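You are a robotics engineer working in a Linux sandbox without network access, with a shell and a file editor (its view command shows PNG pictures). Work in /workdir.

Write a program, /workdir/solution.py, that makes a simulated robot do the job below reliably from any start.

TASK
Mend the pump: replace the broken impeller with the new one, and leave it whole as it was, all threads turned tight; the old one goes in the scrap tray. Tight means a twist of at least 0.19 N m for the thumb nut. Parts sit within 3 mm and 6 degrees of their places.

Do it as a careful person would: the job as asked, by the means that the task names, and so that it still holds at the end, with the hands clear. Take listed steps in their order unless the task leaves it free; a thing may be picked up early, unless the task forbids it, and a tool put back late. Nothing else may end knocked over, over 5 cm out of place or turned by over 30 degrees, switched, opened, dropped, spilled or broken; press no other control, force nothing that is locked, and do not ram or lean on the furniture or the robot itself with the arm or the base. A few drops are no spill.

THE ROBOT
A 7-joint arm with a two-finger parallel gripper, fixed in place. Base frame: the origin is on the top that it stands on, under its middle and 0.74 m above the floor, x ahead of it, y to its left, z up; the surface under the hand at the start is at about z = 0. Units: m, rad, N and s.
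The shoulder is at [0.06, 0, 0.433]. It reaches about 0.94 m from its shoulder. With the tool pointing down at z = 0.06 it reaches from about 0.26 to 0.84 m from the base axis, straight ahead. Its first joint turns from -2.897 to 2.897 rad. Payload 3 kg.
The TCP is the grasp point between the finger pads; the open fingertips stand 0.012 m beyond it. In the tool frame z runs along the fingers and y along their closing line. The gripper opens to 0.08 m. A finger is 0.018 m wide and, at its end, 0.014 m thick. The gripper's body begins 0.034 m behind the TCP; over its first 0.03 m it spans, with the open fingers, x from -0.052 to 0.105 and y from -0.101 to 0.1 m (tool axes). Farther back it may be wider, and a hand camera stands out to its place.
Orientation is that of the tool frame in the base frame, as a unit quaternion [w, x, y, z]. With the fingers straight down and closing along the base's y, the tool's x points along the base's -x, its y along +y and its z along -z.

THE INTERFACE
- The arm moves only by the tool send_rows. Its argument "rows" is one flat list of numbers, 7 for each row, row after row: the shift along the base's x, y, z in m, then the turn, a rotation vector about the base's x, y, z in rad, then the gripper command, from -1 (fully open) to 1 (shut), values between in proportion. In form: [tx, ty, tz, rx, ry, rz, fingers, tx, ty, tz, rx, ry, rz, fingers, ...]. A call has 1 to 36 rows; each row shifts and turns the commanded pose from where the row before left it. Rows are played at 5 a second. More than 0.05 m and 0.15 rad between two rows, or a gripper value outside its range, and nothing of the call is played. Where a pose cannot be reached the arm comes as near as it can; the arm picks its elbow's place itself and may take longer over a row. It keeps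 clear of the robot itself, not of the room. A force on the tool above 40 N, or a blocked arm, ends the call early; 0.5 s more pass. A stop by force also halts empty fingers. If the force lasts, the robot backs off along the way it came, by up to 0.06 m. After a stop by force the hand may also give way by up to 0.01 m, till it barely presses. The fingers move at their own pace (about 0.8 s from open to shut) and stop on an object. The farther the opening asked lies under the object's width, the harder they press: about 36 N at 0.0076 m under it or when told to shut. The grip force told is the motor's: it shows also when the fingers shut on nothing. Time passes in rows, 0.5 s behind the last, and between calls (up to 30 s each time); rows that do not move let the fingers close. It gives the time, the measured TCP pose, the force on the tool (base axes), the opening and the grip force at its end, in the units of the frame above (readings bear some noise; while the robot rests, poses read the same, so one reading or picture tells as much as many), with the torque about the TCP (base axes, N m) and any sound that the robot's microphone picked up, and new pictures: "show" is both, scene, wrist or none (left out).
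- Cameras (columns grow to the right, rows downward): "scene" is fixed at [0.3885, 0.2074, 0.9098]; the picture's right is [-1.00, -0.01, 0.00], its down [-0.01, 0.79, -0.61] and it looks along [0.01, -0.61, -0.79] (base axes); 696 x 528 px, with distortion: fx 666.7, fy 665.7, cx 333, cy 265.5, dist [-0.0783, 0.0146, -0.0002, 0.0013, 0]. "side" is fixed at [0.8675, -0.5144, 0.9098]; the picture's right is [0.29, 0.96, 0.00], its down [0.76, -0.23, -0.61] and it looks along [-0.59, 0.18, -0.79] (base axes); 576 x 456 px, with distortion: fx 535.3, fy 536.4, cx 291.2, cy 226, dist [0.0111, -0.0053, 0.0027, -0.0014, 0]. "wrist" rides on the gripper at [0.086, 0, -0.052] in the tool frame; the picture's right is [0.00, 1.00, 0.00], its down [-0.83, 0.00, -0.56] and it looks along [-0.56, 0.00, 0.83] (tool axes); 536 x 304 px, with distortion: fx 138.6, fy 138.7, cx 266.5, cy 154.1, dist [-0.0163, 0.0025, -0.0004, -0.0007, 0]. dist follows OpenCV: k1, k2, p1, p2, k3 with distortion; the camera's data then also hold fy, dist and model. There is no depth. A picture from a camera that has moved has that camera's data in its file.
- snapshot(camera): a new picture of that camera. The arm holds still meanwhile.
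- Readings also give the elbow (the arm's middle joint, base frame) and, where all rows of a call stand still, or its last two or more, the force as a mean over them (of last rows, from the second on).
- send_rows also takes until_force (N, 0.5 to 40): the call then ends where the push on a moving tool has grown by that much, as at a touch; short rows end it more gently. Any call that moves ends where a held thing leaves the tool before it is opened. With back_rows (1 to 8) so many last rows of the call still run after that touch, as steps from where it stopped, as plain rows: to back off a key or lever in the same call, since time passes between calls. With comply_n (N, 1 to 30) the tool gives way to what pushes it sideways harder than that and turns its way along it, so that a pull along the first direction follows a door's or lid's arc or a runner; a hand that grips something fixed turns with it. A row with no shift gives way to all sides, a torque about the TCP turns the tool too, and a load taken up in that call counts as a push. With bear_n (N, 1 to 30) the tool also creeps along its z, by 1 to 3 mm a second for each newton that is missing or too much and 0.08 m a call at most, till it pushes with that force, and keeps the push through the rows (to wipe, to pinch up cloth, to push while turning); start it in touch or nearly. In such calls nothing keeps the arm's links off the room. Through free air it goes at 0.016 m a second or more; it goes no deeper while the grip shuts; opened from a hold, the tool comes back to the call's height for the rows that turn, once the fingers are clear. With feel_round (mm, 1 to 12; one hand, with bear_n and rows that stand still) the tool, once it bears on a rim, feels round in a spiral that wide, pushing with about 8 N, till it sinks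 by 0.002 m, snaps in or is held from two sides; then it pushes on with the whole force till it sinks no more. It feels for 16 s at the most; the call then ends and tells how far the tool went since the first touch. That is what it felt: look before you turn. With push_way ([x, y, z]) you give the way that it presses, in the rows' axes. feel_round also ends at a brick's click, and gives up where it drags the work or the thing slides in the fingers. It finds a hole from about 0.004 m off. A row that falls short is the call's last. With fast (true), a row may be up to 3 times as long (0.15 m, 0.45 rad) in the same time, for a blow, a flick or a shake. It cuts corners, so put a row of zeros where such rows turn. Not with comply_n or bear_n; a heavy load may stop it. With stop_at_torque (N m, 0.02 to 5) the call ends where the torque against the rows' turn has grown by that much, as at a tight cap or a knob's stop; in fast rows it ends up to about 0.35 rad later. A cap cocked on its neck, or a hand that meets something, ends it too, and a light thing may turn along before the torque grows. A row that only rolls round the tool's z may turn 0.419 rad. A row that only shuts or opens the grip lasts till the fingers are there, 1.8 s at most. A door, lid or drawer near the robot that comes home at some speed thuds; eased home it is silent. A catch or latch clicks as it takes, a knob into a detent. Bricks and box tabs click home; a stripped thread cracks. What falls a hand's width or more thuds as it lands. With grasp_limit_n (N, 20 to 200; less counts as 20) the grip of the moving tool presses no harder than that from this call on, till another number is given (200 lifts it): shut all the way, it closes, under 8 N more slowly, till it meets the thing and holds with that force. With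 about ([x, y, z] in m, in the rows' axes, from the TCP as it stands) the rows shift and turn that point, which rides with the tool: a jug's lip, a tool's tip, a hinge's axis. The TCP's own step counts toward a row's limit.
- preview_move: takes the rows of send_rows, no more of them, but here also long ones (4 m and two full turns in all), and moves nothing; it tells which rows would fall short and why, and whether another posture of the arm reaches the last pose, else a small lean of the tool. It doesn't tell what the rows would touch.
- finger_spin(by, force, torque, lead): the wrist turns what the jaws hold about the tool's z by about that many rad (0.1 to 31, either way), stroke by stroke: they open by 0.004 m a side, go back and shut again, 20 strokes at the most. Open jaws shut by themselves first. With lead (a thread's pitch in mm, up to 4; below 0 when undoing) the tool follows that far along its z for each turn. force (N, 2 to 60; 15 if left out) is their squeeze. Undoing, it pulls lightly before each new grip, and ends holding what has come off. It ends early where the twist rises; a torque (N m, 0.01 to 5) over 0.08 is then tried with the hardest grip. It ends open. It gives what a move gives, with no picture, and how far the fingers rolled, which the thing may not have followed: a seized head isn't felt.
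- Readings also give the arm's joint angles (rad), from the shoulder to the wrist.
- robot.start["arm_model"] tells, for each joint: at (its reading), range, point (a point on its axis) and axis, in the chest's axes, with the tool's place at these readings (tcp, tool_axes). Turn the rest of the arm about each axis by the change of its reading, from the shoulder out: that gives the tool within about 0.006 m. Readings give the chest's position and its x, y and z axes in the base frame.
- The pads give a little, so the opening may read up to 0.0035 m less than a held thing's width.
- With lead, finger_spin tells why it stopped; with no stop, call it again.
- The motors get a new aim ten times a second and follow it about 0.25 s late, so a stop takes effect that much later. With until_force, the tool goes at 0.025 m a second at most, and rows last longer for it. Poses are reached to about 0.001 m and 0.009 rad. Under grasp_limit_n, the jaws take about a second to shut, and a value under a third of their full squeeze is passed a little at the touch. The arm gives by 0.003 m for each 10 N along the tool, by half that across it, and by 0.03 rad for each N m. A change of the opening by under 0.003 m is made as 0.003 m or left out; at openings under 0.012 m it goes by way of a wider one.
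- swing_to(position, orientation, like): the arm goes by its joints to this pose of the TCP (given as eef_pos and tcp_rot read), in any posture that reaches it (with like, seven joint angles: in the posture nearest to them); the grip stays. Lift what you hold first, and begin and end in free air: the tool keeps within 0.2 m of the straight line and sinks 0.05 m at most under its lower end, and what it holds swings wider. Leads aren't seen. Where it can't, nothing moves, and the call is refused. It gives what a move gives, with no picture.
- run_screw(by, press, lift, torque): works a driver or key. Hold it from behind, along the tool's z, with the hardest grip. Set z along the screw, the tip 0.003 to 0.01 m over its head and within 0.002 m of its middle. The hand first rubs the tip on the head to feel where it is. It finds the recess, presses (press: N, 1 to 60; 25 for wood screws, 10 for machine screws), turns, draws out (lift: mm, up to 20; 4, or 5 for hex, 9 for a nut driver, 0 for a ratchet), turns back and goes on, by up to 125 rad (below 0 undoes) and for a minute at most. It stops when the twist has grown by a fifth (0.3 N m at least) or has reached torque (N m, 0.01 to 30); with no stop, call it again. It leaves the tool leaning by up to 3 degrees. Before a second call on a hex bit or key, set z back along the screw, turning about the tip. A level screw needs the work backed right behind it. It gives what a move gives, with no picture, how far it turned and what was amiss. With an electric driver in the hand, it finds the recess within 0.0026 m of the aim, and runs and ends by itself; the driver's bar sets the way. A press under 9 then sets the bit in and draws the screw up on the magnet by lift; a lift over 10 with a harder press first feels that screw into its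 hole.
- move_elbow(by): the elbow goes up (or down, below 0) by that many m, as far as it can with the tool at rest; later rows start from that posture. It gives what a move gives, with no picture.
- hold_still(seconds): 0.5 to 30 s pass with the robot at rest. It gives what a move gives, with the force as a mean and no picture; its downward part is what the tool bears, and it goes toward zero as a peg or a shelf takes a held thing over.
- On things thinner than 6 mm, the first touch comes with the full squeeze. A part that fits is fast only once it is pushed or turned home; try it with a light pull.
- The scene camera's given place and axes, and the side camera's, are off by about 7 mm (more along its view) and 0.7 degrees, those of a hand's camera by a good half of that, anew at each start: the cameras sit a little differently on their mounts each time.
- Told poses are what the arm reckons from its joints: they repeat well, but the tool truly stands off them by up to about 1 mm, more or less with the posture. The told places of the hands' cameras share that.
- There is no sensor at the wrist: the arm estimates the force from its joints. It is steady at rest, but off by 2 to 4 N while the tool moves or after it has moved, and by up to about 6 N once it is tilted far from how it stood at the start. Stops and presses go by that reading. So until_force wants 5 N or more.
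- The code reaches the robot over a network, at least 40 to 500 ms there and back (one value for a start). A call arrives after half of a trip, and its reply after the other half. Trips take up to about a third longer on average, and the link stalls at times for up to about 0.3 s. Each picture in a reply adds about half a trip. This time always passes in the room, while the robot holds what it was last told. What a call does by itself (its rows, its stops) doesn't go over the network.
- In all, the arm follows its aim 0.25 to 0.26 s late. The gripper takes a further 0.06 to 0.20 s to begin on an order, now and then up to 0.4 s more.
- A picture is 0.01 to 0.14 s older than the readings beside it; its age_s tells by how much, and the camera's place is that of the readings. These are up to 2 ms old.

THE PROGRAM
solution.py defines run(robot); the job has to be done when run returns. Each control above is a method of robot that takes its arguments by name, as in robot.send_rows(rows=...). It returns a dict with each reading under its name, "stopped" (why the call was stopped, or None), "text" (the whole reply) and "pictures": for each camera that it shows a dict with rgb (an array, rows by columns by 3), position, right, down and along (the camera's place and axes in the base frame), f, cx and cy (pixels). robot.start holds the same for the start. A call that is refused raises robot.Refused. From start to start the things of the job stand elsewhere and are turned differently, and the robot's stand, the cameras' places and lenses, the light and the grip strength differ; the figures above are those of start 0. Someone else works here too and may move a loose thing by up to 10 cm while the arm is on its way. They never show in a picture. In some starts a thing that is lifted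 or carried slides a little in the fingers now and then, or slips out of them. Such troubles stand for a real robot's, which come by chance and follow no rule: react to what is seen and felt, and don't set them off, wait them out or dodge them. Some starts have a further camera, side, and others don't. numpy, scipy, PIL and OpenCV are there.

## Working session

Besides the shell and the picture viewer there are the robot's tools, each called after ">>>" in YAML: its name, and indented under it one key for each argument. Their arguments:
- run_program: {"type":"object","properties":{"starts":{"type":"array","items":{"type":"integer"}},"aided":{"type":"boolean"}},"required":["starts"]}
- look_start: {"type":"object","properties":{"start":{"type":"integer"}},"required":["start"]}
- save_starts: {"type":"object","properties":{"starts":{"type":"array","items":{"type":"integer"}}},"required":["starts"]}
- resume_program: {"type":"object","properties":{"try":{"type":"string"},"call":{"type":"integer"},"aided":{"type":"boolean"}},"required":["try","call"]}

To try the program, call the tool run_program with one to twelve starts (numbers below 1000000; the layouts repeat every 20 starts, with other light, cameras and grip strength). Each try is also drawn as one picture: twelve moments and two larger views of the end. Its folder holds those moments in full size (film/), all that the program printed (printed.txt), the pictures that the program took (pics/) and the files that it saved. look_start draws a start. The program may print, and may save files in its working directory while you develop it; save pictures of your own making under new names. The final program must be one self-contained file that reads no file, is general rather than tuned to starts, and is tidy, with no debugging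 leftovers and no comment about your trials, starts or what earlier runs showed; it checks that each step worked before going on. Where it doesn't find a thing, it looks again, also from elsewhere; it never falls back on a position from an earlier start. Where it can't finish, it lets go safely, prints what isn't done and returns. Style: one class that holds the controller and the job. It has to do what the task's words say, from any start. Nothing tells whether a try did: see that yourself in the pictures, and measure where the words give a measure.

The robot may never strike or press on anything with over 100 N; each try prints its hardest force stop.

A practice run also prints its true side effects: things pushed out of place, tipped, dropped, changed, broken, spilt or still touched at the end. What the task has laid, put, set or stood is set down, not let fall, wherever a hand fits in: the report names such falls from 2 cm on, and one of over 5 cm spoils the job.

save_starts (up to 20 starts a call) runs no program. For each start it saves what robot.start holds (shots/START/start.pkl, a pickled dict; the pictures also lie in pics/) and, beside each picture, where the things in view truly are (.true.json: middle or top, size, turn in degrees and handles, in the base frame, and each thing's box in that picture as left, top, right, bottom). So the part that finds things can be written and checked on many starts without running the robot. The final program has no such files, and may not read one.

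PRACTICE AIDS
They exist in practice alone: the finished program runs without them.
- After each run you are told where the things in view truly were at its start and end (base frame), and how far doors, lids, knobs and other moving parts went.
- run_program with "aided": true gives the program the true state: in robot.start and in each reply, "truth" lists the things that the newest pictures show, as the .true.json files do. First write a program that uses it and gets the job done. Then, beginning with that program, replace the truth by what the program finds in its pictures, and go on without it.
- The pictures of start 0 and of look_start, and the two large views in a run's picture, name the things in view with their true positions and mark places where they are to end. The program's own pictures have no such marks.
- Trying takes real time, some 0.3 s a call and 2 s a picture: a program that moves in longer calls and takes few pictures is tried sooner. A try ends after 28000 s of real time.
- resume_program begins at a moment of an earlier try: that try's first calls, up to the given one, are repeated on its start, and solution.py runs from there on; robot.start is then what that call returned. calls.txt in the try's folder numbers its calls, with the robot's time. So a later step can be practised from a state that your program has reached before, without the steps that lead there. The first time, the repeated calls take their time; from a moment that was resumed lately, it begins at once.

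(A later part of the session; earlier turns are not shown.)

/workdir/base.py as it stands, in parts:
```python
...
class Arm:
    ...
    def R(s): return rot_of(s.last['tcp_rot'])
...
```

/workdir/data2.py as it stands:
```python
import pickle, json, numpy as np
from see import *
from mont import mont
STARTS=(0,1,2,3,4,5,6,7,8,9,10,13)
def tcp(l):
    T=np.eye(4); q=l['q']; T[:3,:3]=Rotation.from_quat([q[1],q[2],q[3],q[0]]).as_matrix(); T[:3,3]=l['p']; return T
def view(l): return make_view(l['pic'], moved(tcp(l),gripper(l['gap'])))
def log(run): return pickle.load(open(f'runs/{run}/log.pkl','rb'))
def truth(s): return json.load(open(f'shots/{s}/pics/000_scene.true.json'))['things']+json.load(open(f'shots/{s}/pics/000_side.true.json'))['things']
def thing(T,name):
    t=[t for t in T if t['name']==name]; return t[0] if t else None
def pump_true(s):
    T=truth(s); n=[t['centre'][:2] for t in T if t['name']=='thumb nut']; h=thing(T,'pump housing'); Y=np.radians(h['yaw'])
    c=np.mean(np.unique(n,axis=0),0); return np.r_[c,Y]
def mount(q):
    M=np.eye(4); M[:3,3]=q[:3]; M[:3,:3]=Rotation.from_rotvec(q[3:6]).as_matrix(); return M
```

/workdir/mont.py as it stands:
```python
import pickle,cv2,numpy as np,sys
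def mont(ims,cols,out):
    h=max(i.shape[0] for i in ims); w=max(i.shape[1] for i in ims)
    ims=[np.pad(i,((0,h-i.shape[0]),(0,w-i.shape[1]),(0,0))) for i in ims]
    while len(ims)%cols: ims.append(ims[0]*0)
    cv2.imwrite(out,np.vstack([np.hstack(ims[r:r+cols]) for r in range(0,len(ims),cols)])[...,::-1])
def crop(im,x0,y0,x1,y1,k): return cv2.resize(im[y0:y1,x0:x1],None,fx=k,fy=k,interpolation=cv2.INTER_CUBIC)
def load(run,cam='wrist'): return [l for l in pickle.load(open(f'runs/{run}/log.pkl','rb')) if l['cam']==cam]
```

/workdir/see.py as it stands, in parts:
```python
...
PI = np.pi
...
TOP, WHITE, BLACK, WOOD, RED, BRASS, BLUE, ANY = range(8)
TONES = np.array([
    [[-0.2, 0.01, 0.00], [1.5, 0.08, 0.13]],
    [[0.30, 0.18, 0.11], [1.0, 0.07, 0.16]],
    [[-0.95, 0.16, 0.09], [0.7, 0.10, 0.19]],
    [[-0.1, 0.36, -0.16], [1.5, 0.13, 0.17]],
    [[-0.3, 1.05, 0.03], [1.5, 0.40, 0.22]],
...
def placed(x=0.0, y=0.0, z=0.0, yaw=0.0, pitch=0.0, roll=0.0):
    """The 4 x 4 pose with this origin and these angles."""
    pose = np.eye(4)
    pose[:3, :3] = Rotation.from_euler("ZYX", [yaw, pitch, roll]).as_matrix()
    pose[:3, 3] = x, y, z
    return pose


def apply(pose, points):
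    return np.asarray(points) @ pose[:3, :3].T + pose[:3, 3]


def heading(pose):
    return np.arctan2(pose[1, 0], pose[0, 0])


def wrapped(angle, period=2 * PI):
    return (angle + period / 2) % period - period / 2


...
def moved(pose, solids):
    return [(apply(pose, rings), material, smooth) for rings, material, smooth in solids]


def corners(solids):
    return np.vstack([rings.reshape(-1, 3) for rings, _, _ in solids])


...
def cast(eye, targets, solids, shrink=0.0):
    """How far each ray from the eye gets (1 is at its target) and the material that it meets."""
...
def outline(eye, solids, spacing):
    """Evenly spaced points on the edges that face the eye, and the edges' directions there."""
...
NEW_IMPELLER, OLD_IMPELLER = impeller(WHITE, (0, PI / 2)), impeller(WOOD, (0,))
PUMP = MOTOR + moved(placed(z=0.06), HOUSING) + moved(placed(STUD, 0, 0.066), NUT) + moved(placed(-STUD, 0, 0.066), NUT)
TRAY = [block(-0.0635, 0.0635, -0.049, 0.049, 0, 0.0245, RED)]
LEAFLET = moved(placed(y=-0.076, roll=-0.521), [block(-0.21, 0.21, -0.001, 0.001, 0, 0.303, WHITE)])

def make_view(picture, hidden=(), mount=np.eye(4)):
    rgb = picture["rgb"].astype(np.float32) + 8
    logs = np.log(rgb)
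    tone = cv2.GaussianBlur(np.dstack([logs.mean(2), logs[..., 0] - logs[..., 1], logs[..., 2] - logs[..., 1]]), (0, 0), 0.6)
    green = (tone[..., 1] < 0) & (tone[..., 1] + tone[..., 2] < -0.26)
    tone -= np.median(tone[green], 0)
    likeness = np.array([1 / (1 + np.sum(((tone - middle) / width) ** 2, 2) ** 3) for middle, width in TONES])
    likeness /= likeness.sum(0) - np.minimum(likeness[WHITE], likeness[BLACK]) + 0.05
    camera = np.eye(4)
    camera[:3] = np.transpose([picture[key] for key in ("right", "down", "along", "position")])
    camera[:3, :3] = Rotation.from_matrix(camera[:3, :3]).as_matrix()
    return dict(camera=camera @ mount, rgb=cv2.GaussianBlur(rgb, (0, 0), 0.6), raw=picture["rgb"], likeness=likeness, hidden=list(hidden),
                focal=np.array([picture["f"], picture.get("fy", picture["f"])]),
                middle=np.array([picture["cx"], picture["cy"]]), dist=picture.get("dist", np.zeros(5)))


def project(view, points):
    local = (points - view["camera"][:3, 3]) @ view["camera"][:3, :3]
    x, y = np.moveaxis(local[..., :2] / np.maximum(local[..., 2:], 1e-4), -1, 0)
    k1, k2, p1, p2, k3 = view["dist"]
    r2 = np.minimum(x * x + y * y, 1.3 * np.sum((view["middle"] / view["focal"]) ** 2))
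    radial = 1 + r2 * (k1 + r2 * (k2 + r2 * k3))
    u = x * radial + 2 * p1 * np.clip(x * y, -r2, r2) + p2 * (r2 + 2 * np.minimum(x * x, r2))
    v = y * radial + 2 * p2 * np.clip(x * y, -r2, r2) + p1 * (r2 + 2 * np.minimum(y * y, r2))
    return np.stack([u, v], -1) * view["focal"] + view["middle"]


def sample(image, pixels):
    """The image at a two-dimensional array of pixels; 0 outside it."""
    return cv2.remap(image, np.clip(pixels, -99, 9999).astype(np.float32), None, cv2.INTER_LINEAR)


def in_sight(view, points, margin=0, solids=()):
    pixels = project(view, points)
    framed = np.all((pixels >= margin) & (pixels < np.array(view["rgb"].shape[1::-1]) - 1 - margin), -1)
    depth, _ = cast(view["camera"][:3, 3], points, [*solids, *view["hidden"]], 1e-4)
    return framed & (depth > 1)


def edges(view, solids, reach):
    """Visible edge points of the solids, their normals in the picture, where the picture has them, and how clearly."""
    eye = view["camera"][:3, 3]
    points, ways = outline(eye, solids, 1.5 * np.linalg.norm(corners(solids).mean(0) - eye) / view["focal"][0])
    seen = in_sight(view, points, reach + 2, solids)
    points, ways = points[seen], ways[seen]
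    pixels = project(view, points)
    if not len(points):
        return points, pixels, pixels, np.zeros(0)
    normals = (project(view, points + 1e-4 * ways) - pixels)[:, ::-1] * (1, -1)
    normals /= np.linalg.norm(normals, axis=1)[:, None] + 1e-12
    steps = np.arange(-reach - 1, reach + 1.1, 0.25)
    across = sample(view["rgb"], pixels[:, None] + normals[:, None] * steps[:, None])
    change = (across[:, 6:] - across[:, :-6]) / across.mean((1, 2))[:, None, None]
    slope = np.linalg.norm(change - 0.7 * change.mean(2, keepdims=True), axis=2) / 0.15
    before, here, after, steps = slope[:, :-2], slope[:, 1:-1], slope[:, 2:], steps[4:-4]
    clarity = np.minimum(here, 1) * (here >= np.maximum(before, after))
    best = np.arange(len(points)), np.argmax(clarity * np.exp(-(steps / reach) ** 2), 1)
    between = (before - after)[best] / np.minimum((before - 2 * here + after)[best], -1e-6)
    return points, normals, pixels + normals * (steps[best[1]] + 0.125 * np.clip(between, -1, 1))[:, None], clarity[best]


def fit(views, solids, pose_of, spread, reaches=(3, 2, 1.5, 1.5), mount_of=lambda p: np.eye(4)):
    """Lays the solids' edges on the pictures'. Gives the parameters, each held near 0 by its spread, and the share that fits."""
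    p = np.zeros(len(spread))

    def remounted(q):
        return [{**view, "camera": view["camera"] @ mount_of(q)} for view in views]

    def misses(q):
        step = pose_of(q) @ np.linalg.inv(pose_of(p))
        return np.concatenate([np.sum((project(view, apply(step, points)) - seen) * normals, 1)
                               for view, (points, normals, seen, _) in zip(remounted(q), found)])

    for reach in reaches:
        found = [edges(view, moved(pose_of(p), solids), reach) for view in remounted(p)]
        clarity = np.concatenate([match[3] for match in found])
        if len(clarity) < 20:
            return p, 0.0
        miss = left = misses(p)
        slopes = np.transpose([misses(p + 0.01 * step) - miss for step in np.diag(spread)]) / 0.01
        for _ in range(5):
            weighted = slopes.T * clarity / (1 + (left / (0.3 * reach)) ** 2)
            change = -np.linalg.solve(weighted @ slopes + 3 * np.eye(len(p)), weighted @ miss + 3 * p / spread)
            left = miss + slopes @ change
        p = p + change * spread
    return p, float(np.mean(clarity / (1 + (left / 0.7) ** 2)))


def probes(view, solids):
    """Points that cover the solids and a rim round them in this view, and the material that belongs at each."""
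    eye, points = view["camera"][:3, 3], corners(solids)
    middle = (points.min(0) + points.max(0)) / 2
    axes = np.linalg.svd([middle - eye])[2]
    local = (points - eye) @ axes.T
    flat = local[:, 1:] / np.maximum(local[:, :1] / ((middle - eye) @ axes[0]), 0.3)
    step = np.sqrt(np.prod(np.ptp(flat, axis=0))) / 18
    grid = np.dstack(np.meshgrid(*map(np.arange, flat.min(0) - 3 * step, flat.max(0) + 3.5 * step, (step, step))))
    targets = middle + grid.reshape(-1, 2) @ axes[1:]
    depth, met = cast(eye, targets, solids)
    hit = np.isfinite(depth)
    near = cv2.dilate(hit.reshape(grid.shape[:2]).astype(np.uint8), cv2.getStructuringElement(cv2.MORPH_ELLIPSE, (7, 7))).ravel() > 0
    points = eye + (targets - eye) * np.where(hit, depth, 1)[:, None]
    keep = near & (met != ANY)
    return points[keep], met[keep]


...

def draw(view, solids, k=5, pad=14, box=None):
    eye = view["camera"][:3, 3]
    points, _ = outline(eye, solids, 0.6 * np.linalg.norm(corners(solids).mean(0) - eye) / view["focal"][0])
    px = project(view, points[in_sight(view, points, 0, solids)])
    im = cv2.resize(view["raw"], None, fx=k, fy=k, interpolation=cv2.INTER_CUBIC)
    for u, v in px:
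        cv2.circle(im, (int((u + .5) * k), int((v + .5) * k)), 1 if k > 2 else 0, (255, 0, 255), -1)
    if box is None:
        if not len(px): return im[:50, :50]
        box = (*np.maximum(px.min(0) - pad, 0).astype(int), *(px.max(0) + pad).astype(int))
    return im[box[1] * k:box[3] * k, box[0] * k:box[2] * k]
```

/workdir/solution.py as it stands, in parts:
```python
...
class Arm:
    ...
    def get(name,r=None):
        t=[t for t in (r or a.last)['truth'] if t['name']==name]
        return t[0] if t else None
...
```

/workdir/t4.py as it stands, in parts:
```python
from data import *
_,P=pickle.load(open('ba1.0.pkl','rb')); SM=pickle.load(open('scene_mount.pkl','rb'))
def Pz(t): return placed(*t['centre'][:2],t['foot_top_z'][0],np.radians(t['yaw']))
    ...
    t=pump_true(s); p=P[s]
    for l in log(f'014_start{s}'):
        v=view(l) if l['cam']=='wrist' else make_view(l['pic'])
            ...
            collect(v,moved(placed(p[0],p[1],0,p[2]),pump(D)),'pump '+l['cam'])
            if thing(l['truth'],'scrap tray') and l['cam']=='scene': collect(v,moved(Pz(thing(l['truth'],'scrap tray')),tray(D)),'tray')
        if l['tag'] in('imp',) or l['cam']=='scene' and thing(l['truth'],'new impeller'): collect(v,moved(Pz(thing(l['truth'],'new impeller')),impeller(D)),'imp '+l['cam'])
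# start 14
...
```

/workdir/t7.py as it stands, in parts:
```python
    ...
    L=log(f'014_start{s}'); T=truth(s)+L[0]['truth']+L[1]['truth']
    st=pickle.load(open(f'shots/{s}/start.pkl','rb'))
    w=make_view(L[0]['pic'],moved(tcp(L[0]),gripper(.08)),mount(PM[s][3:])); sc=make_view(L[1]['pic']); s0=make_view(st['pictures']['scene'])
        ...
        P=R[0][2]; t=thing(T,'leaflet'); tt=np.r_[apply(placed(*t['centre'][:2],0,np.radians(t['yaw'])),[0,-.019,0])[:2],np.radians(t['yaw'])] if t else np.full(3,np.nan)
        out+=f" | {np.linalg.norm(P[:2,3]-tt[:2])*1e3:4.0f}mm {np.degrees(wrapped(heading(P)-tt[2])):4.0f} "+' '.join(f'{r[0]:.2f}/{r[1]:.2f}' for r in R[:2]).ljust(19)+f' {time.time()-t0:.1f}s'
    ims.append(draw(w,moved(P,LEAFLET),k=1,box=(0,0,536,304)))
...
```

View /workdir/v/a.png

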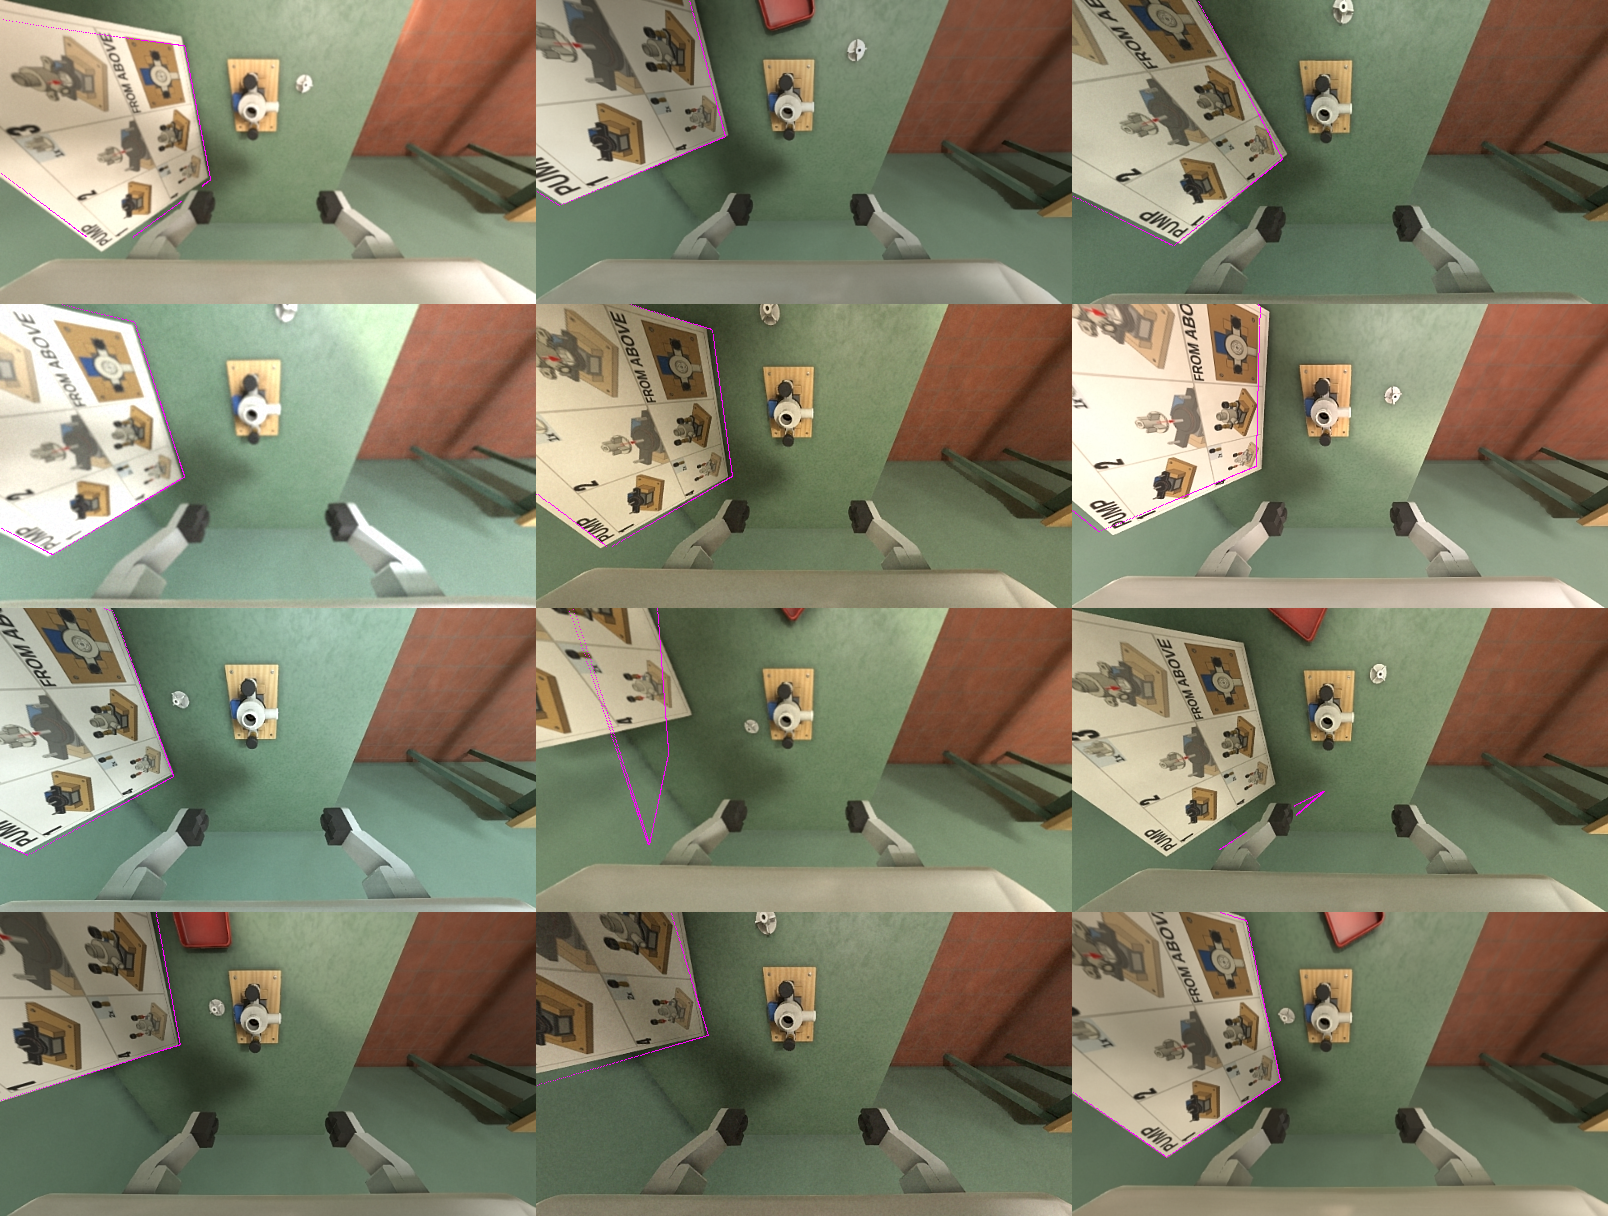

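```bash
cd /workdir; python - <<'E'
s=open('see.py').read()
a=s.index('def make_view'); b=s.index('def project')
s=s[:a]+'''def make_view(picture, hand=(), mount=np.eye(4)):
    """A picture with its camera, how like each material its pixels are, and which of them the hand leaves open."""
    rgb = picture["rgb"].astype(np.float32) + 8
    logs = cv2.GaussianBlur(np.log(rgb), (0, 0), 0.6)
    tone = np.dstack([logs.mean(2), logs[..., 0] - logs[..., 1], logs[..., 2] - logs[..., 1]])
    tone -= np.median(tone[(tone[..., 1] < 0) & (tone[..., 1] + tone[..., 2] < -0.26)], 0)
    likeness = np.array([1 / (1 + np.sum(((tone - middle) / width) ** 2, 2) ** 3) for middle, width in TONES])
    likeness /= likeness.sum(0) - np.minimum(likeness[WHITE], likeness[BLACK]) + 0.05
    camera = np.eye(4)
    camera[:3] = np.transpose([picture[key] for key in ("right", "down", "along", "position")])
    camera[:3, :3] = Rotation.from_matrix(camera[:3, :3]).as_matrix()
    camera = camera @ mount
    focal, middle = np.array([picture["f"], picture.get("fy", picture["f"])]), np.array([picture["cx"], picture["cy"]])
    grid = (np.dstack(np.indices(rgb.shape[:2])[::-1])[::2, ::2] + 0.5 - middle) / focal
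    depth, _ = cast(camera[:3, 3], apply(camera, np.insert(grid.reshape(-1, 2), 2, 1, 1)), hand)
    unhidden = cv2.resize(np.isinf(depth).reshape(grid.shape[:2]).astype(np.float32), rgb.shape[1::-1])
    return dict(camera=camera, focal=focal, middle=middle, dist=picture.get("dist", np.zeros(5)), raw=picture["rgb"],
                rgb=cv2.GaussianBlur(rgb, (0, 0), 0.6), likeness=likeness * unhidden, open=unhidden)


'''+s[b:]
a=s.index('def in_sight'); b=s.index('def edges')
s=s[:a]+'''def in_sight(view, points, solids):
    """Which points lie in the picture, clear of the hand and not behind these solids."""
    depth, _ = cast(view["camera"][:3, 3], points, solids, 1e-4)
    return (depth > 1) & (sample(view["open"], project(view, points)[None])[0] > 0.9)


'''+s[b:]
s=s.replace('''def edges(view, solids, reach):''','''def edges(view, solids, others, reach):''')
s=s.replace('''    seen = in_sight(view, points, reach + 2, solids)
''','''    seen = in_sight(view, points, [*solids, *others])
''')
s=s.replace('''    across = sample(view["rgb"], pixels[:, None] + normals[:, None] * steps[:, None])
    change = (across[:, 6:] - across[:, :-6]) / across.mean((1, 2))[:, None, None]
    slope = np.linalg.norm(change - 0.7 * change.mean(2, keepdims=True), axis=2) / 0.15
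''','''    lines = pixels[:, None] + normals[:, None] * steps[:, None]
    across, unhidden = sample(view["rgb"], lines), sample(view["open"], lines) > 0.9
    change = (across[:, 6:] - across[:, :-6]) / across.mean((1, 2))[:, None, None]
    slope = np.linalg.norm(change - 0.7 * change.mean(2, keepdims=True), axis=2) / 0.15
''')
s=s.replace('''(here >= np.maximum(before, after))
''','''(here >= np.maximum(before, after)) * unhidden[:, 8:] * unhidden[:, :-8]
''')
s=s.replace("def fit(views, solids, pose_of, spread, reaches=(3, 2, 1.5, 1.5), mount_of","def fit(views, solids, pose_of, spread, reaches=(3, 2, 1.5, 1.5), others=(), mount_of")
s=s.replace("edges(view, moved(pose_of(p), solids), reach)","edges(view, moved(pose_of(p), solids), others, reach)")
a=s.index('def probes'); b=s.index('def draw')
s=s[:a]+'''def extent(solids):
    return np.ptp(corners(solids), axis=0).max()


def match(views, solids, size, shifts=np.zeros((1, 3))):
    """How well the colours on both sides of the solids' edges agree with them, from 0 to 1, for each shift."""
    sums, counts, wanted = np.zeros((ANY, len(shifts))), np.zeros((ANY, len(shifts))), np.zeros(ANY)
    for view in views:
        eye = view["camera"][:3, 3]
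        points, ways = outline(eye, solids, size / 14)
        across = np.cross(points - eye, ways)
        across *= size / (np.linalg.norm(across, axis=1)[:, None] + 1e-12)
        points = np.vstack([points + across * step for step in (-0.1, -0.04, 0.04, 0.1)])
        _, materials = cast(eye, points, solids)
        for material in set(materials) - {ANY}:
            pixels = project(view, points[materials == material] + shifts[:, None])
            sums[material] += sample(view["likeness"][material], pixels).sum(1)
            counts[material] += sample(view["open"], pixels).sum(1)
            wanted[material] += pixels.shape[1]
    shares = (sums + 0.02 * wanted[:, None] + 1e-9) / (0.8 * counts + 0.22 * wanted[:, None] + 1e-9)
    return np.exp(np.sqrt(wanted) @ np.log(shares) / np.sqrt(wanted).sum())


def sweep(views, solids, place, span, yaws):
    """The best colour match within span of a place and among these yaws, as (score, x, y, yaw)."""
    ticks = np.linspace(-span, span, 9)
    shifts = np.array([(x, y, 0) for x in ticks for y in ticks])
    found = []
    for yaw in yaws:
        scores = match(views, moved(placed(*place, 0, yaw), solids), extent(solids), shifts)
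        found.append((scores.max(), *(place + shifts[scores.argmax(), :2]), yaw))
    return max(found)


def blobs(view, solids, material, others=(), count=5):
    """The places on the bench where a patch of this material and about this size has bare top round it."""
    cell = 0.004
    ticks = np.arange(-0.9, 0.9, cell)
    x, y = np.meshgrid(ticks, ticks)
    height = np.mean(corners([solid for solid in solids if solid[1] == material])[:, 2])
    pixels = project(view, np.dstack([x, y, np.full_like(x, height)]))
    inner, outer = int(0.5 * extent(solids) / cell) | 1, int(1.3 * extent(solids) / cell + 6) | 1
    patch, top = (sample(view["likeness"][m], pixels) for m in (material, TOP))
    score = cv2.blur(patch, (inner, inner)) * cv2.blur(top, (outer, outer)) ** 2 * (np.abs(np.hypot(x, y) - 0.52) < 0.38)
    peaks = np.argwhere((score == cv2.dilate(score, np.ones((2 * inner + 1,) * 2))) & (score > 0.03))
    places = ticks[peaks[np.argsort(-score[tuple(peaks.T)]), ::-1]]
    return places[in_sight(view, np.insert(places, 2, height, 1), others)][:count] if len(places) else []


def settle(views, solids, period, places, others=(), keep=5):
    """Looks for the solids, standing on the bench near each place. Gives (score, pose) for the likeliest, best first."""
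    size, found = extent(solids), []
    yaws = np.arange(0, period - 1e-6, PI / 12) if period else np.zeros(1)
    for _, x, y, yaw in sorted((sweep(views, solids, place, 0.3 * size, yaws) for place in places), reverse=True)[:keep]:
        _, x, y, yaw = sweep(views, solids, np.array((x, y)), 0.12 * size, yaw + PI / 36 * np.arange(-3, 4) if period else yaws)
        wide = min(round(0.04 * size * views[0]["focal"][0] / np.linalg.norm(views[0]["camera"][:3, 3] - (x, y, 0))), 6)
        fits = []
        for turn in yaws if period < PI else [0.0]:
            def pose_of(p):
                return placed(x + p[0], y + p[1], 0, yaw + turn + p[2] * bool(period))
            p, share = fit(views, solids, pose_of, (size / 10, size / 10, 0.1), (max(3, 2 * wide), max(2, wide), 2, 1.5, 1.5), others)
            fits.append((share, pose_of(p)))
        share, pose = max(fits, key=lambda entry: entry[0])
        colour=float(match(views, moved(pose, solids), size)[0])
        found.append((colour * share, pose, colour, share))
    return sorted(found, key=lambda entry: -entry[0])


'''+s[b:]
s=s.replace("in_sight(view, points, 0, solids)","in_sight(view, points, solids)")
open('see.py','w').write(s)
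E
sed -i 's/def view(l).*/def view(l,m=np.eye(4)): return make_view(l["pic"], moved(tcp(l),gripper(l["gap"])) if l["cam"]=="wrist" else (), m)/' data2.py
cat > t5.py <<'E'
from data2 import *
import time,sys
cam=sys.argv[1]
for s in [s for s in range(20) if s!=11]:
    st=pickle.load(open(f'shots/{s}/start.pkl','rb')); T=truth(s); t=pump_true(s)
    v=make_view(st['pictures'][cam]); out=f'{s:2}'; others=[]
    for name,S,m,per in (('pump',PUMP,WOOD,2*PI),('leaflet',LEAFLET,0,2*PI),('new impeller',NEW_IMPELLER,WHITE,PI/2),('scrap tray',TRAY,RED,PI)):
        t0=time.time()
        if name=='leaflet': R=settle([v],S,per,[t[:2]+r*np.array([np.cos(a),np.sin(a)]) for r in (.32,) for a in np.arange(12)*PI/6],keep=3)
        else: R=settle([v],S,per,blobs(v,S,m,others),others)
        th=thing(T,name)
        tt=t if name=='pump' else (np.r_[apply(placed(*th['centre'][:2],0,np.radians(th['yaw'])),[0,-.019*(name=='leaflet'),0])[:2],np.radians(th['yaw'])] if th else np.full(3,np.nan))
        if not R: out+=' | none'; continue
        P=R[0][1]
        if name in('pump','leaflet'): others=others+moved(P,S)
        out+=f" | {np.linalg.norm(P[:2,3]-tt[:2])*1e3:3.0f} {np.degrees(wrapped(heading(P)-tt[2],per)):3.0f} "+' '.join(f'{r[2]:.2f}/{r[3]:.2f}'.replace('0.','.') for r in R[:2]).ljust(15)+f' {time.time()-t0:.1f}'
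    print(out)
E
python t5.py scene; python t5.py side
```

```text
 0 |  19   0 .81/.64 .19/.15 1.6 | 380 -115 .91/.04 .47/.04 0.7 |  19   0 .87/.62 .68/.31 1.2 |  29  90 .63/.40 .51/.39 0.2
 1 |  12   0 .80/.57 .26/.15 2.1 | 354  64 .91/.06 .91/.06 0.8 |  14   1 .83/.58 .60/.21 1.3 |  13   1 .81/.55 .53/.25 0.2
 2 |  15   0 .73/.61 .22/.21 1.6 | nan nan .92/.04 .92/.04 0.7 |  17  -1 .85/.71 .55/.36 1.1 | nan nan .80/.73 .48/.11 0.2
 3 |  22  -0 .78/.48 .24/.15 1.6 | 347  51 .92/.04 .51/.05 0.7 |  30  -2 .83/.63 .70/.31 1.1 |  34   0 .72/.56 .72/.56 0.3
 4 |  12   0 .73/.67 .25/.20 2.7 | nan nan .84/.05 .85/.04 0.7 |  11  -1 .78/.72 .58/.31 1.2 | nan nan .82/.60 .79/.60 0.3
 5 |  16  -0 .79/.65 .23/.22 2.1 | 137 -180 .53/.14 .48/.07 0.8 |  16  -1 .84/.67 .55/.42 1.2 |  17   0 .71/.70 .51/.33 0.2
 6 |  18   1 .78/.68 .29/.16 1.5 | nan nan .83/.07 .29/.08 0.7 |  18  -0 .81/.66 .65/.23 1.1 | nan nan .52/.45 .49/.45 0.3
 7 |  11   0 .80/.60 .30/.15 2.4 | 404  51 .82/.10 .80/.07 0.7 |  13   0 .86/.68 .59/.20 1.0 |  12  -0 .79/.60 .65/.46 0.3
 8 |  17   0 .77/.54 .23/.19 2.0 | 286 -50 .92/.06 .92/.06 0.8 |  14   2 .88/.69 .56/.23 1.2 |  11   0 .91/.54 .44/.11 0.1
 9 |   5  -0 .81/.59 .24/.19 1.9 | nan nan .92/.05 .80/.06 0.7 |   7  -1 .85/.69 .58/.27 1.2 | nan nan .85/.64 .50/.27 0.3
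10 |   5  -1 .77/.62 .27/.16 2.7 | nan nan .76/.73 .92/.06 0.7 |   5   0 .86/.73 .59/.57 1.1 |   6  -0 .88/.59 .88/.59 0.2
12 |   5   1 .82/.70 .24/.19 1.5 | nan nan .71/.14 .84/.09 0.7 |   7   0 .85/.70 .64/.22 1.2 |  11   2 .83/.63 .83/.63 0.3
13 |   8  -1 .82/.65 .23/.22 2.0 | nan nan .81/.67 .80/.07 0.8 |   8   1 .86/.74 .64/.36 1.2 | nan nan .83/.62 .83/.62 0.3
14 |   7   0 .79/.62 .25/.21 1.5 | 364 147 .81/.07 .48/.12 0.7 |  13   0 .84/.74 .53/.32 1.1 |  12   1 .73/.65 .49/.29 0.3
15 |  20   0 .71/.68 .22/.20 2.4 | 541 -162 .93/.08 .93/.07 0.6 |  19   1 .85/.67 .63/.30 1.1 |  16   0 .85/.61 .44/.18 0.3
16 |   7  -0 .72/.56 .24/.19 1.9 | nan nan .90/.06 .52/.05 0.7 |   9  -0 .81/.70 .64/.27 1.2 |   9   1 .73/.62 .51/.40 0.3
17 |  20  -0 .74/.40 .26/.16 2.6 |  36  -0 .73/.25 .33/.08 0.9 |  36   2 .81/.61 .81/.61 1.4 |  45   1 .80/.56 .78/.49 0.4
18 |  16  -0 .79/.54 .27/.19 1.7 | 271 -172 .85/.06 .90/.04 0.8 |  17  -1 .84/.64 .58/.40 1.2 |  17  -0 .84/.65 .84/.64 0.4
19 |  13   1 .81/.65 .25/.19 3.1 | nan nan .70/.07 .86/.06 1.0 |  18   0 .82/.73 .67/.23 1.4 | nan nan .81/.63 .57/.38 0.2
 0 |  10  -0 .80/.60 .27/.16 2.4 | 476 156 .79/.11 .87/.07 0.9 |  10   2 .84/.63 .52/.37 1.4 |  15  -0 .75/.75 .58/.38 0.3
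 1 |   4   0 .62/.59 .21/.15 2.5 |   8  -1 .76/.33 .75/.07 0.9 |   3   2 .81/.67 .63/.24 1.4 |   3   0 .73/.55 .38/.23 0.3
 2 |   1   0 .78/.63 .20/.15 2.0 | nan nan .88/.07 .92/.05 0.9 |   1   2 .82/.63 .70/.22 1.4 | nan nan .83/.70 .83/.69 0.3
 3 |   9   0 .79/.66 .27/.19 2.5 | 584 -164 .92/.05 .91/.04 0.8 |   8   1 .85/.62 .64/.29 1.3 |   6   0 .84/.69 .51/.09 0.2
 4 |  14  -0 .76/.52 .12/.08 1.2 | nan nan .92/.04 .92/.03 0.8 |  10   2 .80/.58 .59/.27 1.4 | nan nan .74/.60 .74/.59 0.4
 5 |   5  -0 .80/.65 .27/.14 2.3 | 472 -161 .92/.06 .92/.05 0.7 |   6   0 .84/.68 .54/.32 1.2 | 108  20 .44/.16 .46/.08 0.1
 6 |   7  -1 .72/.60 .51/.25 2.8 | nan nan .87/.04 .88/.04 0.9 |   8   0 .85/.65 .57/.29 1.4 | nan nan .84/.68 .84/.67 0.4
 7 |   9   0 .80/.71 .25/.21 1.8 | 663 -145 .90/.07 .90/.07 0.8 |   9   1 .87/.66 .59/.30 1.4 |   7   0 .72/.66         0.1
 8 |  10  -0 .69/.58 .19/.17 2.7 | 630 -175 .93/.07 .93/.07 0.7 |  12   6 .82/.66 .64/.27 1.3 |  12  -1 .73/.56 .38/.15 0.3
 9 |   9   0 .77/.63 .27/.15 1.8 | nan nan .87/.04 .52/.04 0.8 |   8   2 .80/.76 .65/.28 1.4 | nan nan .84/.57         0.1
10 |   7   0 .68/.65 .27/.22 3.0 | nan nan .80/.07 .77/.07 0.8 | 206 -10 .65/.24 .60/.23 1.3 |   8   1 .86/.63 .86/.62 0.4
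12 |  14   0 .80/.65 .22/.18 2.4 | nan nan .74/.52 .70/.11 0.9 |  14  -2 .84/.74 .55/.43 1.4 |  11   1 .85/.66 .85/.66 0.3
13 |   8   0 .80/.70 .27/.14 1.8 | nan nan .79/.06 .83/.06 0.9 |   7  -1 .88/.74 .64/.29 1.3 | nan nan .83/.68 .83/.67 0.2
14 |   9  -0 .77/.59 .17/.27 1.5 | 528 -163 .72/.06 .91/.04 0.8 |   6  -0 .84/.73 .53/.23 1.3 |   9  -0 .66/.74 .44/.09 0.3
15 |   8  -0 .82/.66 .29/.13 2.5 | 388 140 .75/.11 .37/.07 1.0 |   9  -1 .86/.65 .59/.31 1.4 |   9  -1 .85/.61 .85/.60 0.4
16 |  11  -1 .75/.63 .19/.16 3.1 | nan nan .39/.05 .45/.05 0.8 |  12  -0 .81/.67 .58/.26 1.3 |  10  -1 .78/.71 .37/.12 0.3
17 |   5  -0 .64/.66 .25/.19 3.1 | 132 -174 .66/.20 .66/.20 0.8 |   5  -0 .75/.64 .57/.29 1.3 |   6  -1 .82/.63 .82/.63 0.4
18 |  10   0 .78/.62 .25/.17 2.6 | 357 -87 .74/.09 .92/.05 1.0 |   8   2 .84/.57 .57/.30 1.3 |   6   0 .86/.64 .87/.64 0.3
19 |   5  -0 .80/.73 .26/.16 1.9 | nan nan .92/.04 .92/.04 0.9 |   6  -2 .85/.75 .64/.28 1.4 | nan nan .79/.61 .30/.23 0.2
```

```bash
cd /workdir; python - <<'E'
s=open('see.py').read()
s=s.replace('''    shares = (sums + 0.02 * wanted[:, None] + 1e-9) / (0.8 * counts + 0.22 * wanted[:, None] + 1e-9)
    return np.exp(np.sqrt(wanted) @ np.log(shares) / np.sqrt(wanted).sum())
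''','''    shares = (sums + 0.02 * wanted[:, None] + 0.02) / (0.8 * counts + 0.22 * wanted[:, None] + 1)
    weights = np.sqrt(wanted[1:]) + 1e-6
    return shares[TOP] ** 0.4 * np.exp(0.6 * weights @ np.log(shares[1:]) / weights.sum())
''')
open('see.py','w').write(s)
E
cat > t7.py <<'E'
from data2 import *
import time,sys
_,PM=pickle.load(open('ba1.0.pkl','rb'))
ims=[]
for s in STARTS:
    L=log(f'014_start{s}'); T=truth(s)+L[0]['truth']+L[1]['truth']+L[3]['truth']
    st=pickle.load(open(f'shots/{s}/start.pkl','rb'))
    w=view(L[0],mount(PM[s][3:])); sc=view(L[1]); s0=make_view(st['pictures']['scene']); c=view(L[3],mount(PM[s][3:]))
    out=f'{s:2}'
    for V in ([w],[s0],[w,sc],[w,s0],[w,c,s0]):
        t0=time.time()
        R=settle(V,LEAFLET,2*PI,[PM[s][:2]+r*np.array([np.cos(a),np.sin(a)]) for r in (.32,) for a in np.arange(12)*PI/6],keep=3)
        P=R[0][1]; t=thing(T,'leaflet'); tt=np.r_[apply(placed(*t['centre'][:2],0,np.radians(t['yaw'])),[0,-.019,0])[:2],np.radians(t['yaw'])] if t else np.full(3,np.nan)
        out+=f" | {np.linalg.norm(P[:2,3]-tt[:2])*1e3:3.0f} {np.degrees(wrapped(heading(P)-tt[2])):3.0f} "+' '.join(f'{r[2]:.2f}/{r[3]:.2f}'.replace('0.','.') for r in R[:2]).ljust(15)
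    ims.append(draw(w,moved(P,LEAFLET),k=1,box=(0,0,536,304)))
    print(out)
mont(ims,3,'v/a.png')
E
python t7.py
```

```text
 0 |   3  -0 .67/.74 .60/.10 |  16  -0 .78/.53 .78/.52 |  16  -1 .65/.36 .65/.36 |  16  -1 .75/.45 .75/.45 |  16  -1 .70/.41 .70/.41
 1 |   4  -0 .63/.93 .63/.93 |  19  -1 .78/.42 .77/.39 |  13  -1 .68/.54 .68/.54 |  16  -1 .73/.40 .73/.40 |  13  -1 .67/.53 .67/.53
 2 |   5   1 .67/.90 .67/.90 |  25   1 .77/.66 .77/.66 |  24   1 .67/.54 .67/.53 |  25   1 .70/.55 .70/.54 |  23   2 .64/.44 .65/.43
 3 |   4   1 .68/.67 .67/.11 |  22   1 .76/.48 .73/.44 |  22   1 .68/.39 .67/.25 |  22   1 .68/.40 .68/.28 |  22   1 .64/.35 .68/.26
 4 |   2  -0 .65/.68 .65/.68 |  12  -0 .78/.67 .78/.67 |  13   0 .75/.58 .75/.58 |  12   0 .75/.55 .73/.36 |  12   0 .70/.52 .70/.52
 5 |  57 135 .62/.49 .65/.27 |  19  -0 .76/.78 .76/.78 |  19  -0 .65/.66 .65/.66 |  19  -0 .67/.65 .67/.65 |  19  -0 .61/.61 .61/.61
 6 |   2 -116 .56/.27 .62/.15 |  22   1 .76/.57 .74/.47 |  14   2 .72/.47 .72/.46 |  14   2 .72/.47 .72/.46 |  14   2 .66/.51 .66/.51
 7 | 151 -180 .53/.34 .64/.10 |  21  -1 .63/.42 .66/.31 |  24   1 .65/.53 .65/.53 |  15  -1 .62/.39 .62/.39 |  13   0 .62/.39 .61/.31
 8 |   1   0 .67/.78 .67/.78 |  21  -0 .68/.38 .68/.26 |  22  -0 .67/.35 .67/.35 |  20   2 .71/.35 .71/.35 |  20   2 .67/.32 .63/.30
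 9 | 262 -64 .59/.45 .40/.18 |  10   0 .77/.68 .77/.68 |  10   0 .68/.57 .68/.57 |  10   0 .72/.66 .72/.65 |  10   0 .67/.60 .67/.60
10 | 181 173 .58/.19 .56/.15 |   5  -1 .74/.73 .74/.73 |   5  -1 .68/.64 .68/.64 |   5  -1 .68/.65 .68/.65 |   5  -1 .65/.63 .65/.63
13 |   6  -0 .68/.86 .68/.82 |   9  -1 .80/.67 .79/.67 |   9  -0 .74/.64 .74/.64 |   9  -0 .77/.65 .77/.65 |   9  -0 .71/.63 .71/.63
```

View /workdir/v/a.png

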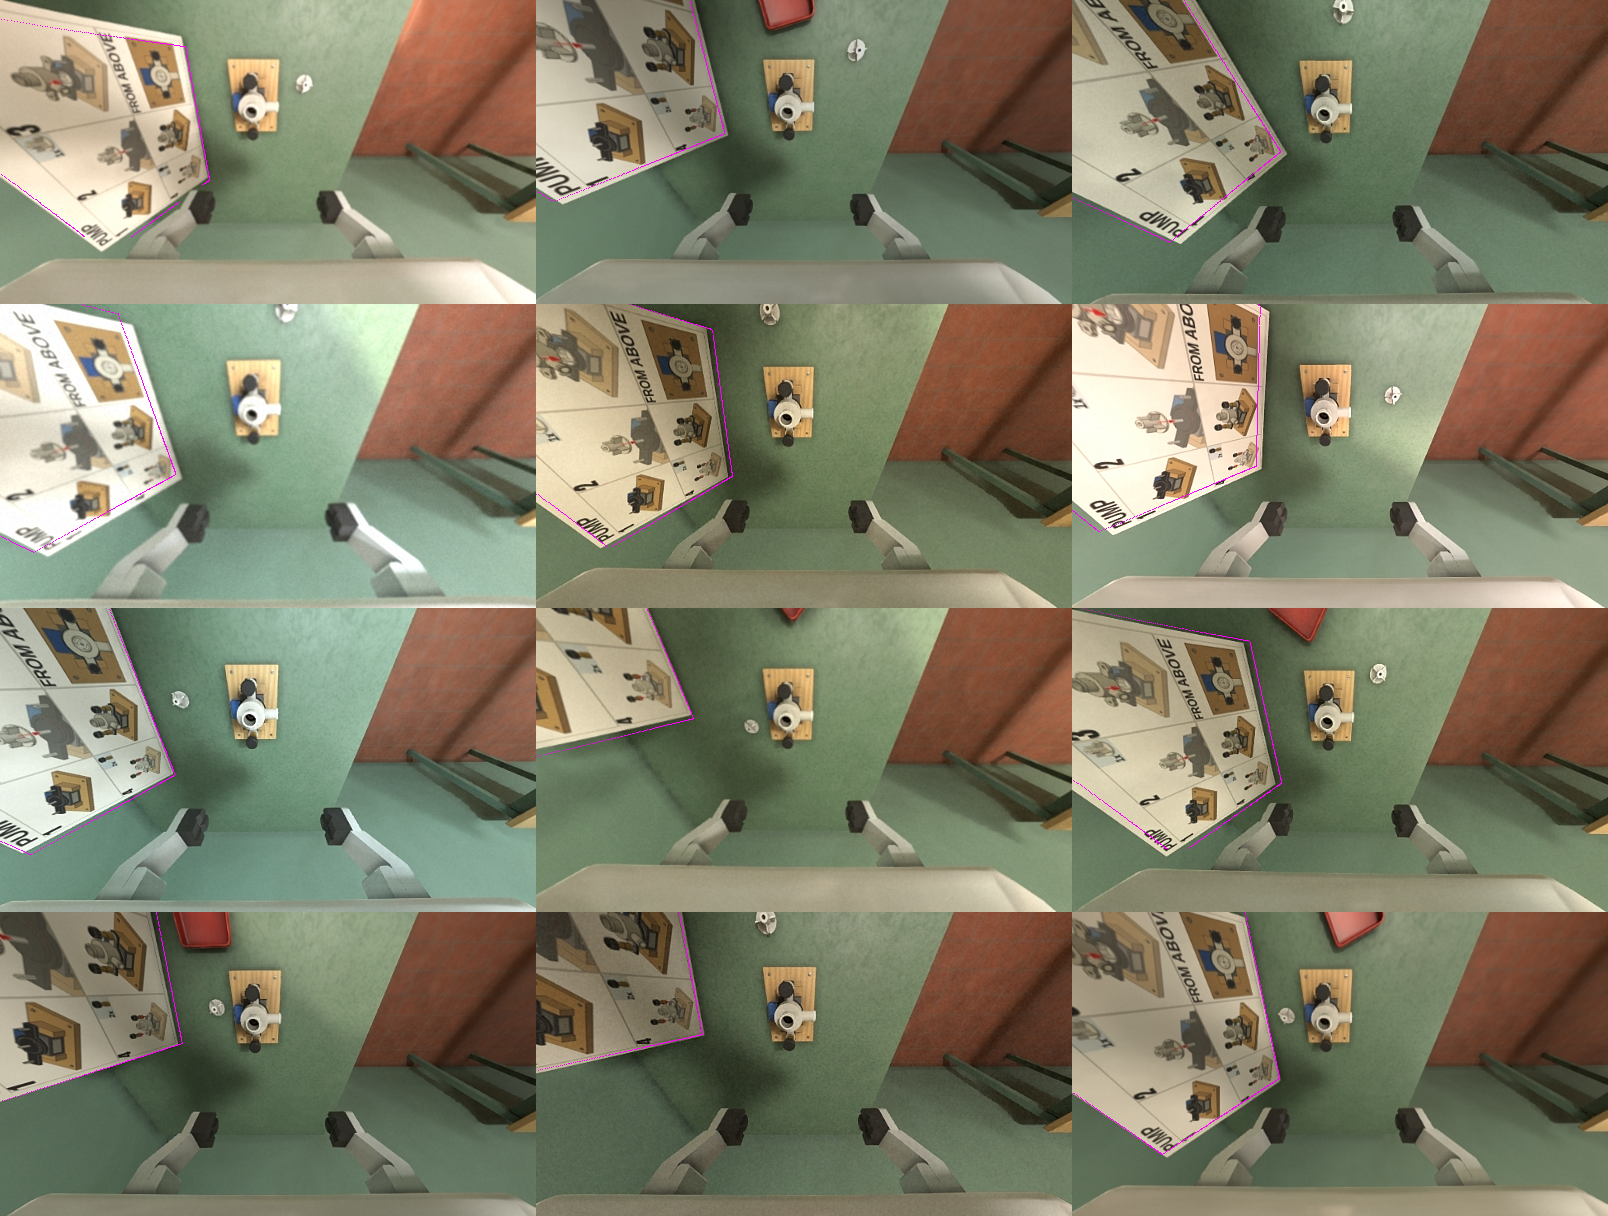

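```bash
cd /workdir
cat > t8.py <<'E'
from data2 import *
_,PM=pickle.load(open('ba1.0.pkl','rb'))
st=pickle.load(open('shots/0/start.pkl','rb')); print(st['arm_model'])
for s in STARTS:
    out=f'{s:2}'
    for l in [l for l in log(f'014_start{s}') if l['tag']=='held'][::3]:
        v=view(l,mount(PM[s][3:])); T=tcp(l); t=thing(l['truth'],'new impeller')
        if not t or l['gap']<.005: continue
        H=np.linalg.inv(T)@placed(*T[:2,3],T[2,3]-.0285,np.radians(t['yaw']))
        pose=lambda p: T@placed(p[0],p[1],p[2],0,p[3])@H@placed(yaw=p[4])
        p,q=fit([v],NEW_IMPELLER,pose,(.003,.0005,.001,.03,.05),(5,3,2,1.5,1.5))
        tr=apply(np.linalg.inv(T),t['centre'])*1e3
        out+=f" | {(p[:3]*1e3).round(1)} {np.degrees(p[3:]).round(0)} {q:.2f} true {tr[0]:.0f}"
    print(out)
E
python t8.py
```

```text
{'at': [-1.50133, -0.13404, -0.00087, 2.46109, 0.0, 0.81455, -1.50133], 'range': [[-2.86234, 2.86234], [-1.72788, 1.72788], [-2.86234, 2.86234], [0.10472, 3.03687], [-2.86234, 2.86234], [-0.57596, 3.12414], [-3.64774, 2.07694]], 'point': [[0.06, 0.0, 0.0], [0.06, 0.0, 0.0], [0.0571, 0.0421, 0.3132], [0.0627, -0.0395, 0.3242], [0.0857, -0.3746, 0.1207], [0.0857, -0.3746, 0.1207], [0.0918, -0.4624, 0.0137]], 'axis': [[0.0, 0.0, 1.0], [0.9976, 0.0694, 0.0], [-0.0093, 0.1333, 0.991], [0.9976, 0.0685, 0.0001], [0.0499, -0.7256, -0.6863], [0.9976, 0.0686, 0.0001], [0.0001, 0.0, -1.0]], 'slides': [False, False, False, False, False, False, False], 'tcp': [0.0918, -0.4624, -0.0863], 'tool_axes': [[-1.0, 0.0009, -0.0001], [0.0009, 1.0, 0.0], [0.0001, 0.0, -1.0]]}
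 0 | [ 0.2  0.4 -0.6] [0. 0.] 0.55 true 0 | [ 0.2  0.9 -0.7] [ 0. -0.] 0.55 true 1 | [-0.1  0.3 -0.8] [ 1. -1.] 0.49 true -0 | [-0.4  0.2 -0.8] [0. 0.] 0.57 true -0
 1 | [-0.7  0.7 -0.5] [ 0. -1.] 0.61 true 0 | [-0.   0.3 -0.7] [ 0. -0.] 0.61 true -0 | [-0.2 -0.2 -1. ] [1. 0.] 0.62 true -0 | [-0.   0.1 -0.9] [1. 0.] 0.61 true -1
 2 | [ 0.9 -0.4 -0. ] [-1.  0.] 0.50 true 0 | [ 0.9  0.7 -0.6] [ 0. -0.] 0.57 true -1 | [ 1.   0.9 -0.4] [-0. -1.] 0.58 true -1 | [ 1.5  0.9 -0.5] [0. 0.] 0.56 true 0
 3 | [ 1.4  0.2 -0.4] [-0.  1.] 0.48 true -1 | [ 1.3  0.5 -0.5] [ 0. -0.] 0.47 true 0 | [ 0.9  0.2 -0.7] [0. 1.] 0.41 true 0 | [ 0.6  0.7 -0.4] [ 0. -0.] 0.46 true -0
 4 | [-1.2  0.8 -0.6] [ 0. -0.] 0.50 true -0 | [-0.6 -0.2 -1.1] [ 0. -0.] 0.54 true 0 | [-0.8 -0.  -1.1] [ 0. -0.] 0.56 true 0 | [-0.4 -0.1 -0.9] [0. 0.] 0.55 true 0
 5 | [-1.4  0.4 -0.5] [-1. -1.] 0.56 true -1 | [-2.1  0.1  0.3] [-0.  0.] 0.55 true 0 | [-0.4 -0.1 -0.8] [-0. -1.] 0.59 true -0 | [-2.4  0.   0.2] [-0.  0.] 0.55 true -1
 6
 7 | [-2.6 -0.3 -0.1] [-0.  0.] 0.56 true -1 | [-0.6  0.6 -0.6] [ 0. -1.] 0.59 true -1 | [-1.   0.6 -0.5] [ 0. -1.] 0.50 true -1 | [-1.   0.5 -0.7] [ 0. -0.] 0.58 true -2
 8 | [-1.   0.6 -0.3] [-0. -0.] 0.60 true -0 | [-0.3  0.1 -0.6] [-0. -1.] 0.55 true 0 | [-0.3  0.4 -0.7] [-0. -0.] 0.55 true -0 | [-0.9 -0.1 -0.9] [ 0. -1.] 0.52 true -0
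 9 | [-1.5  0.4 -0.1] [-0. -0.] 0.58 true 0 | [ 0.1 -0.5 -0.8] [ 1. -0.] 0.56 true -2 | [-1.2 -0.2 -1. ] [0. 0.] 0.57 true -2 | [-0.2 -0.5 -0.8] [ 1. -0.] 0.56 true -2
10 | [ 0.2  0.1 -0.1] [-0. -0.] 0.57 true 0 | [ 0.3  0.9 -0.1] [ 0. -2.] 0.55 true -0 | [-0.2  0.9 -0.7] [-1. -0.] 0.57 true -1 | [-0.2  0.8 -0.8] [-0. -1.] 0.57 true -0
13 | [-0.8  0.1  0.1] [-0. -1.] 0.53 true 0 | [ 0.3  0.  -0.3] [0. 1.] 0.55 true -0 | [-0.5 -0.7 -0.4] [0. 1.] 0.55 true -1 | [-0.3 -0.4 -0.5] [0. 1.] 0.54 true -1
```

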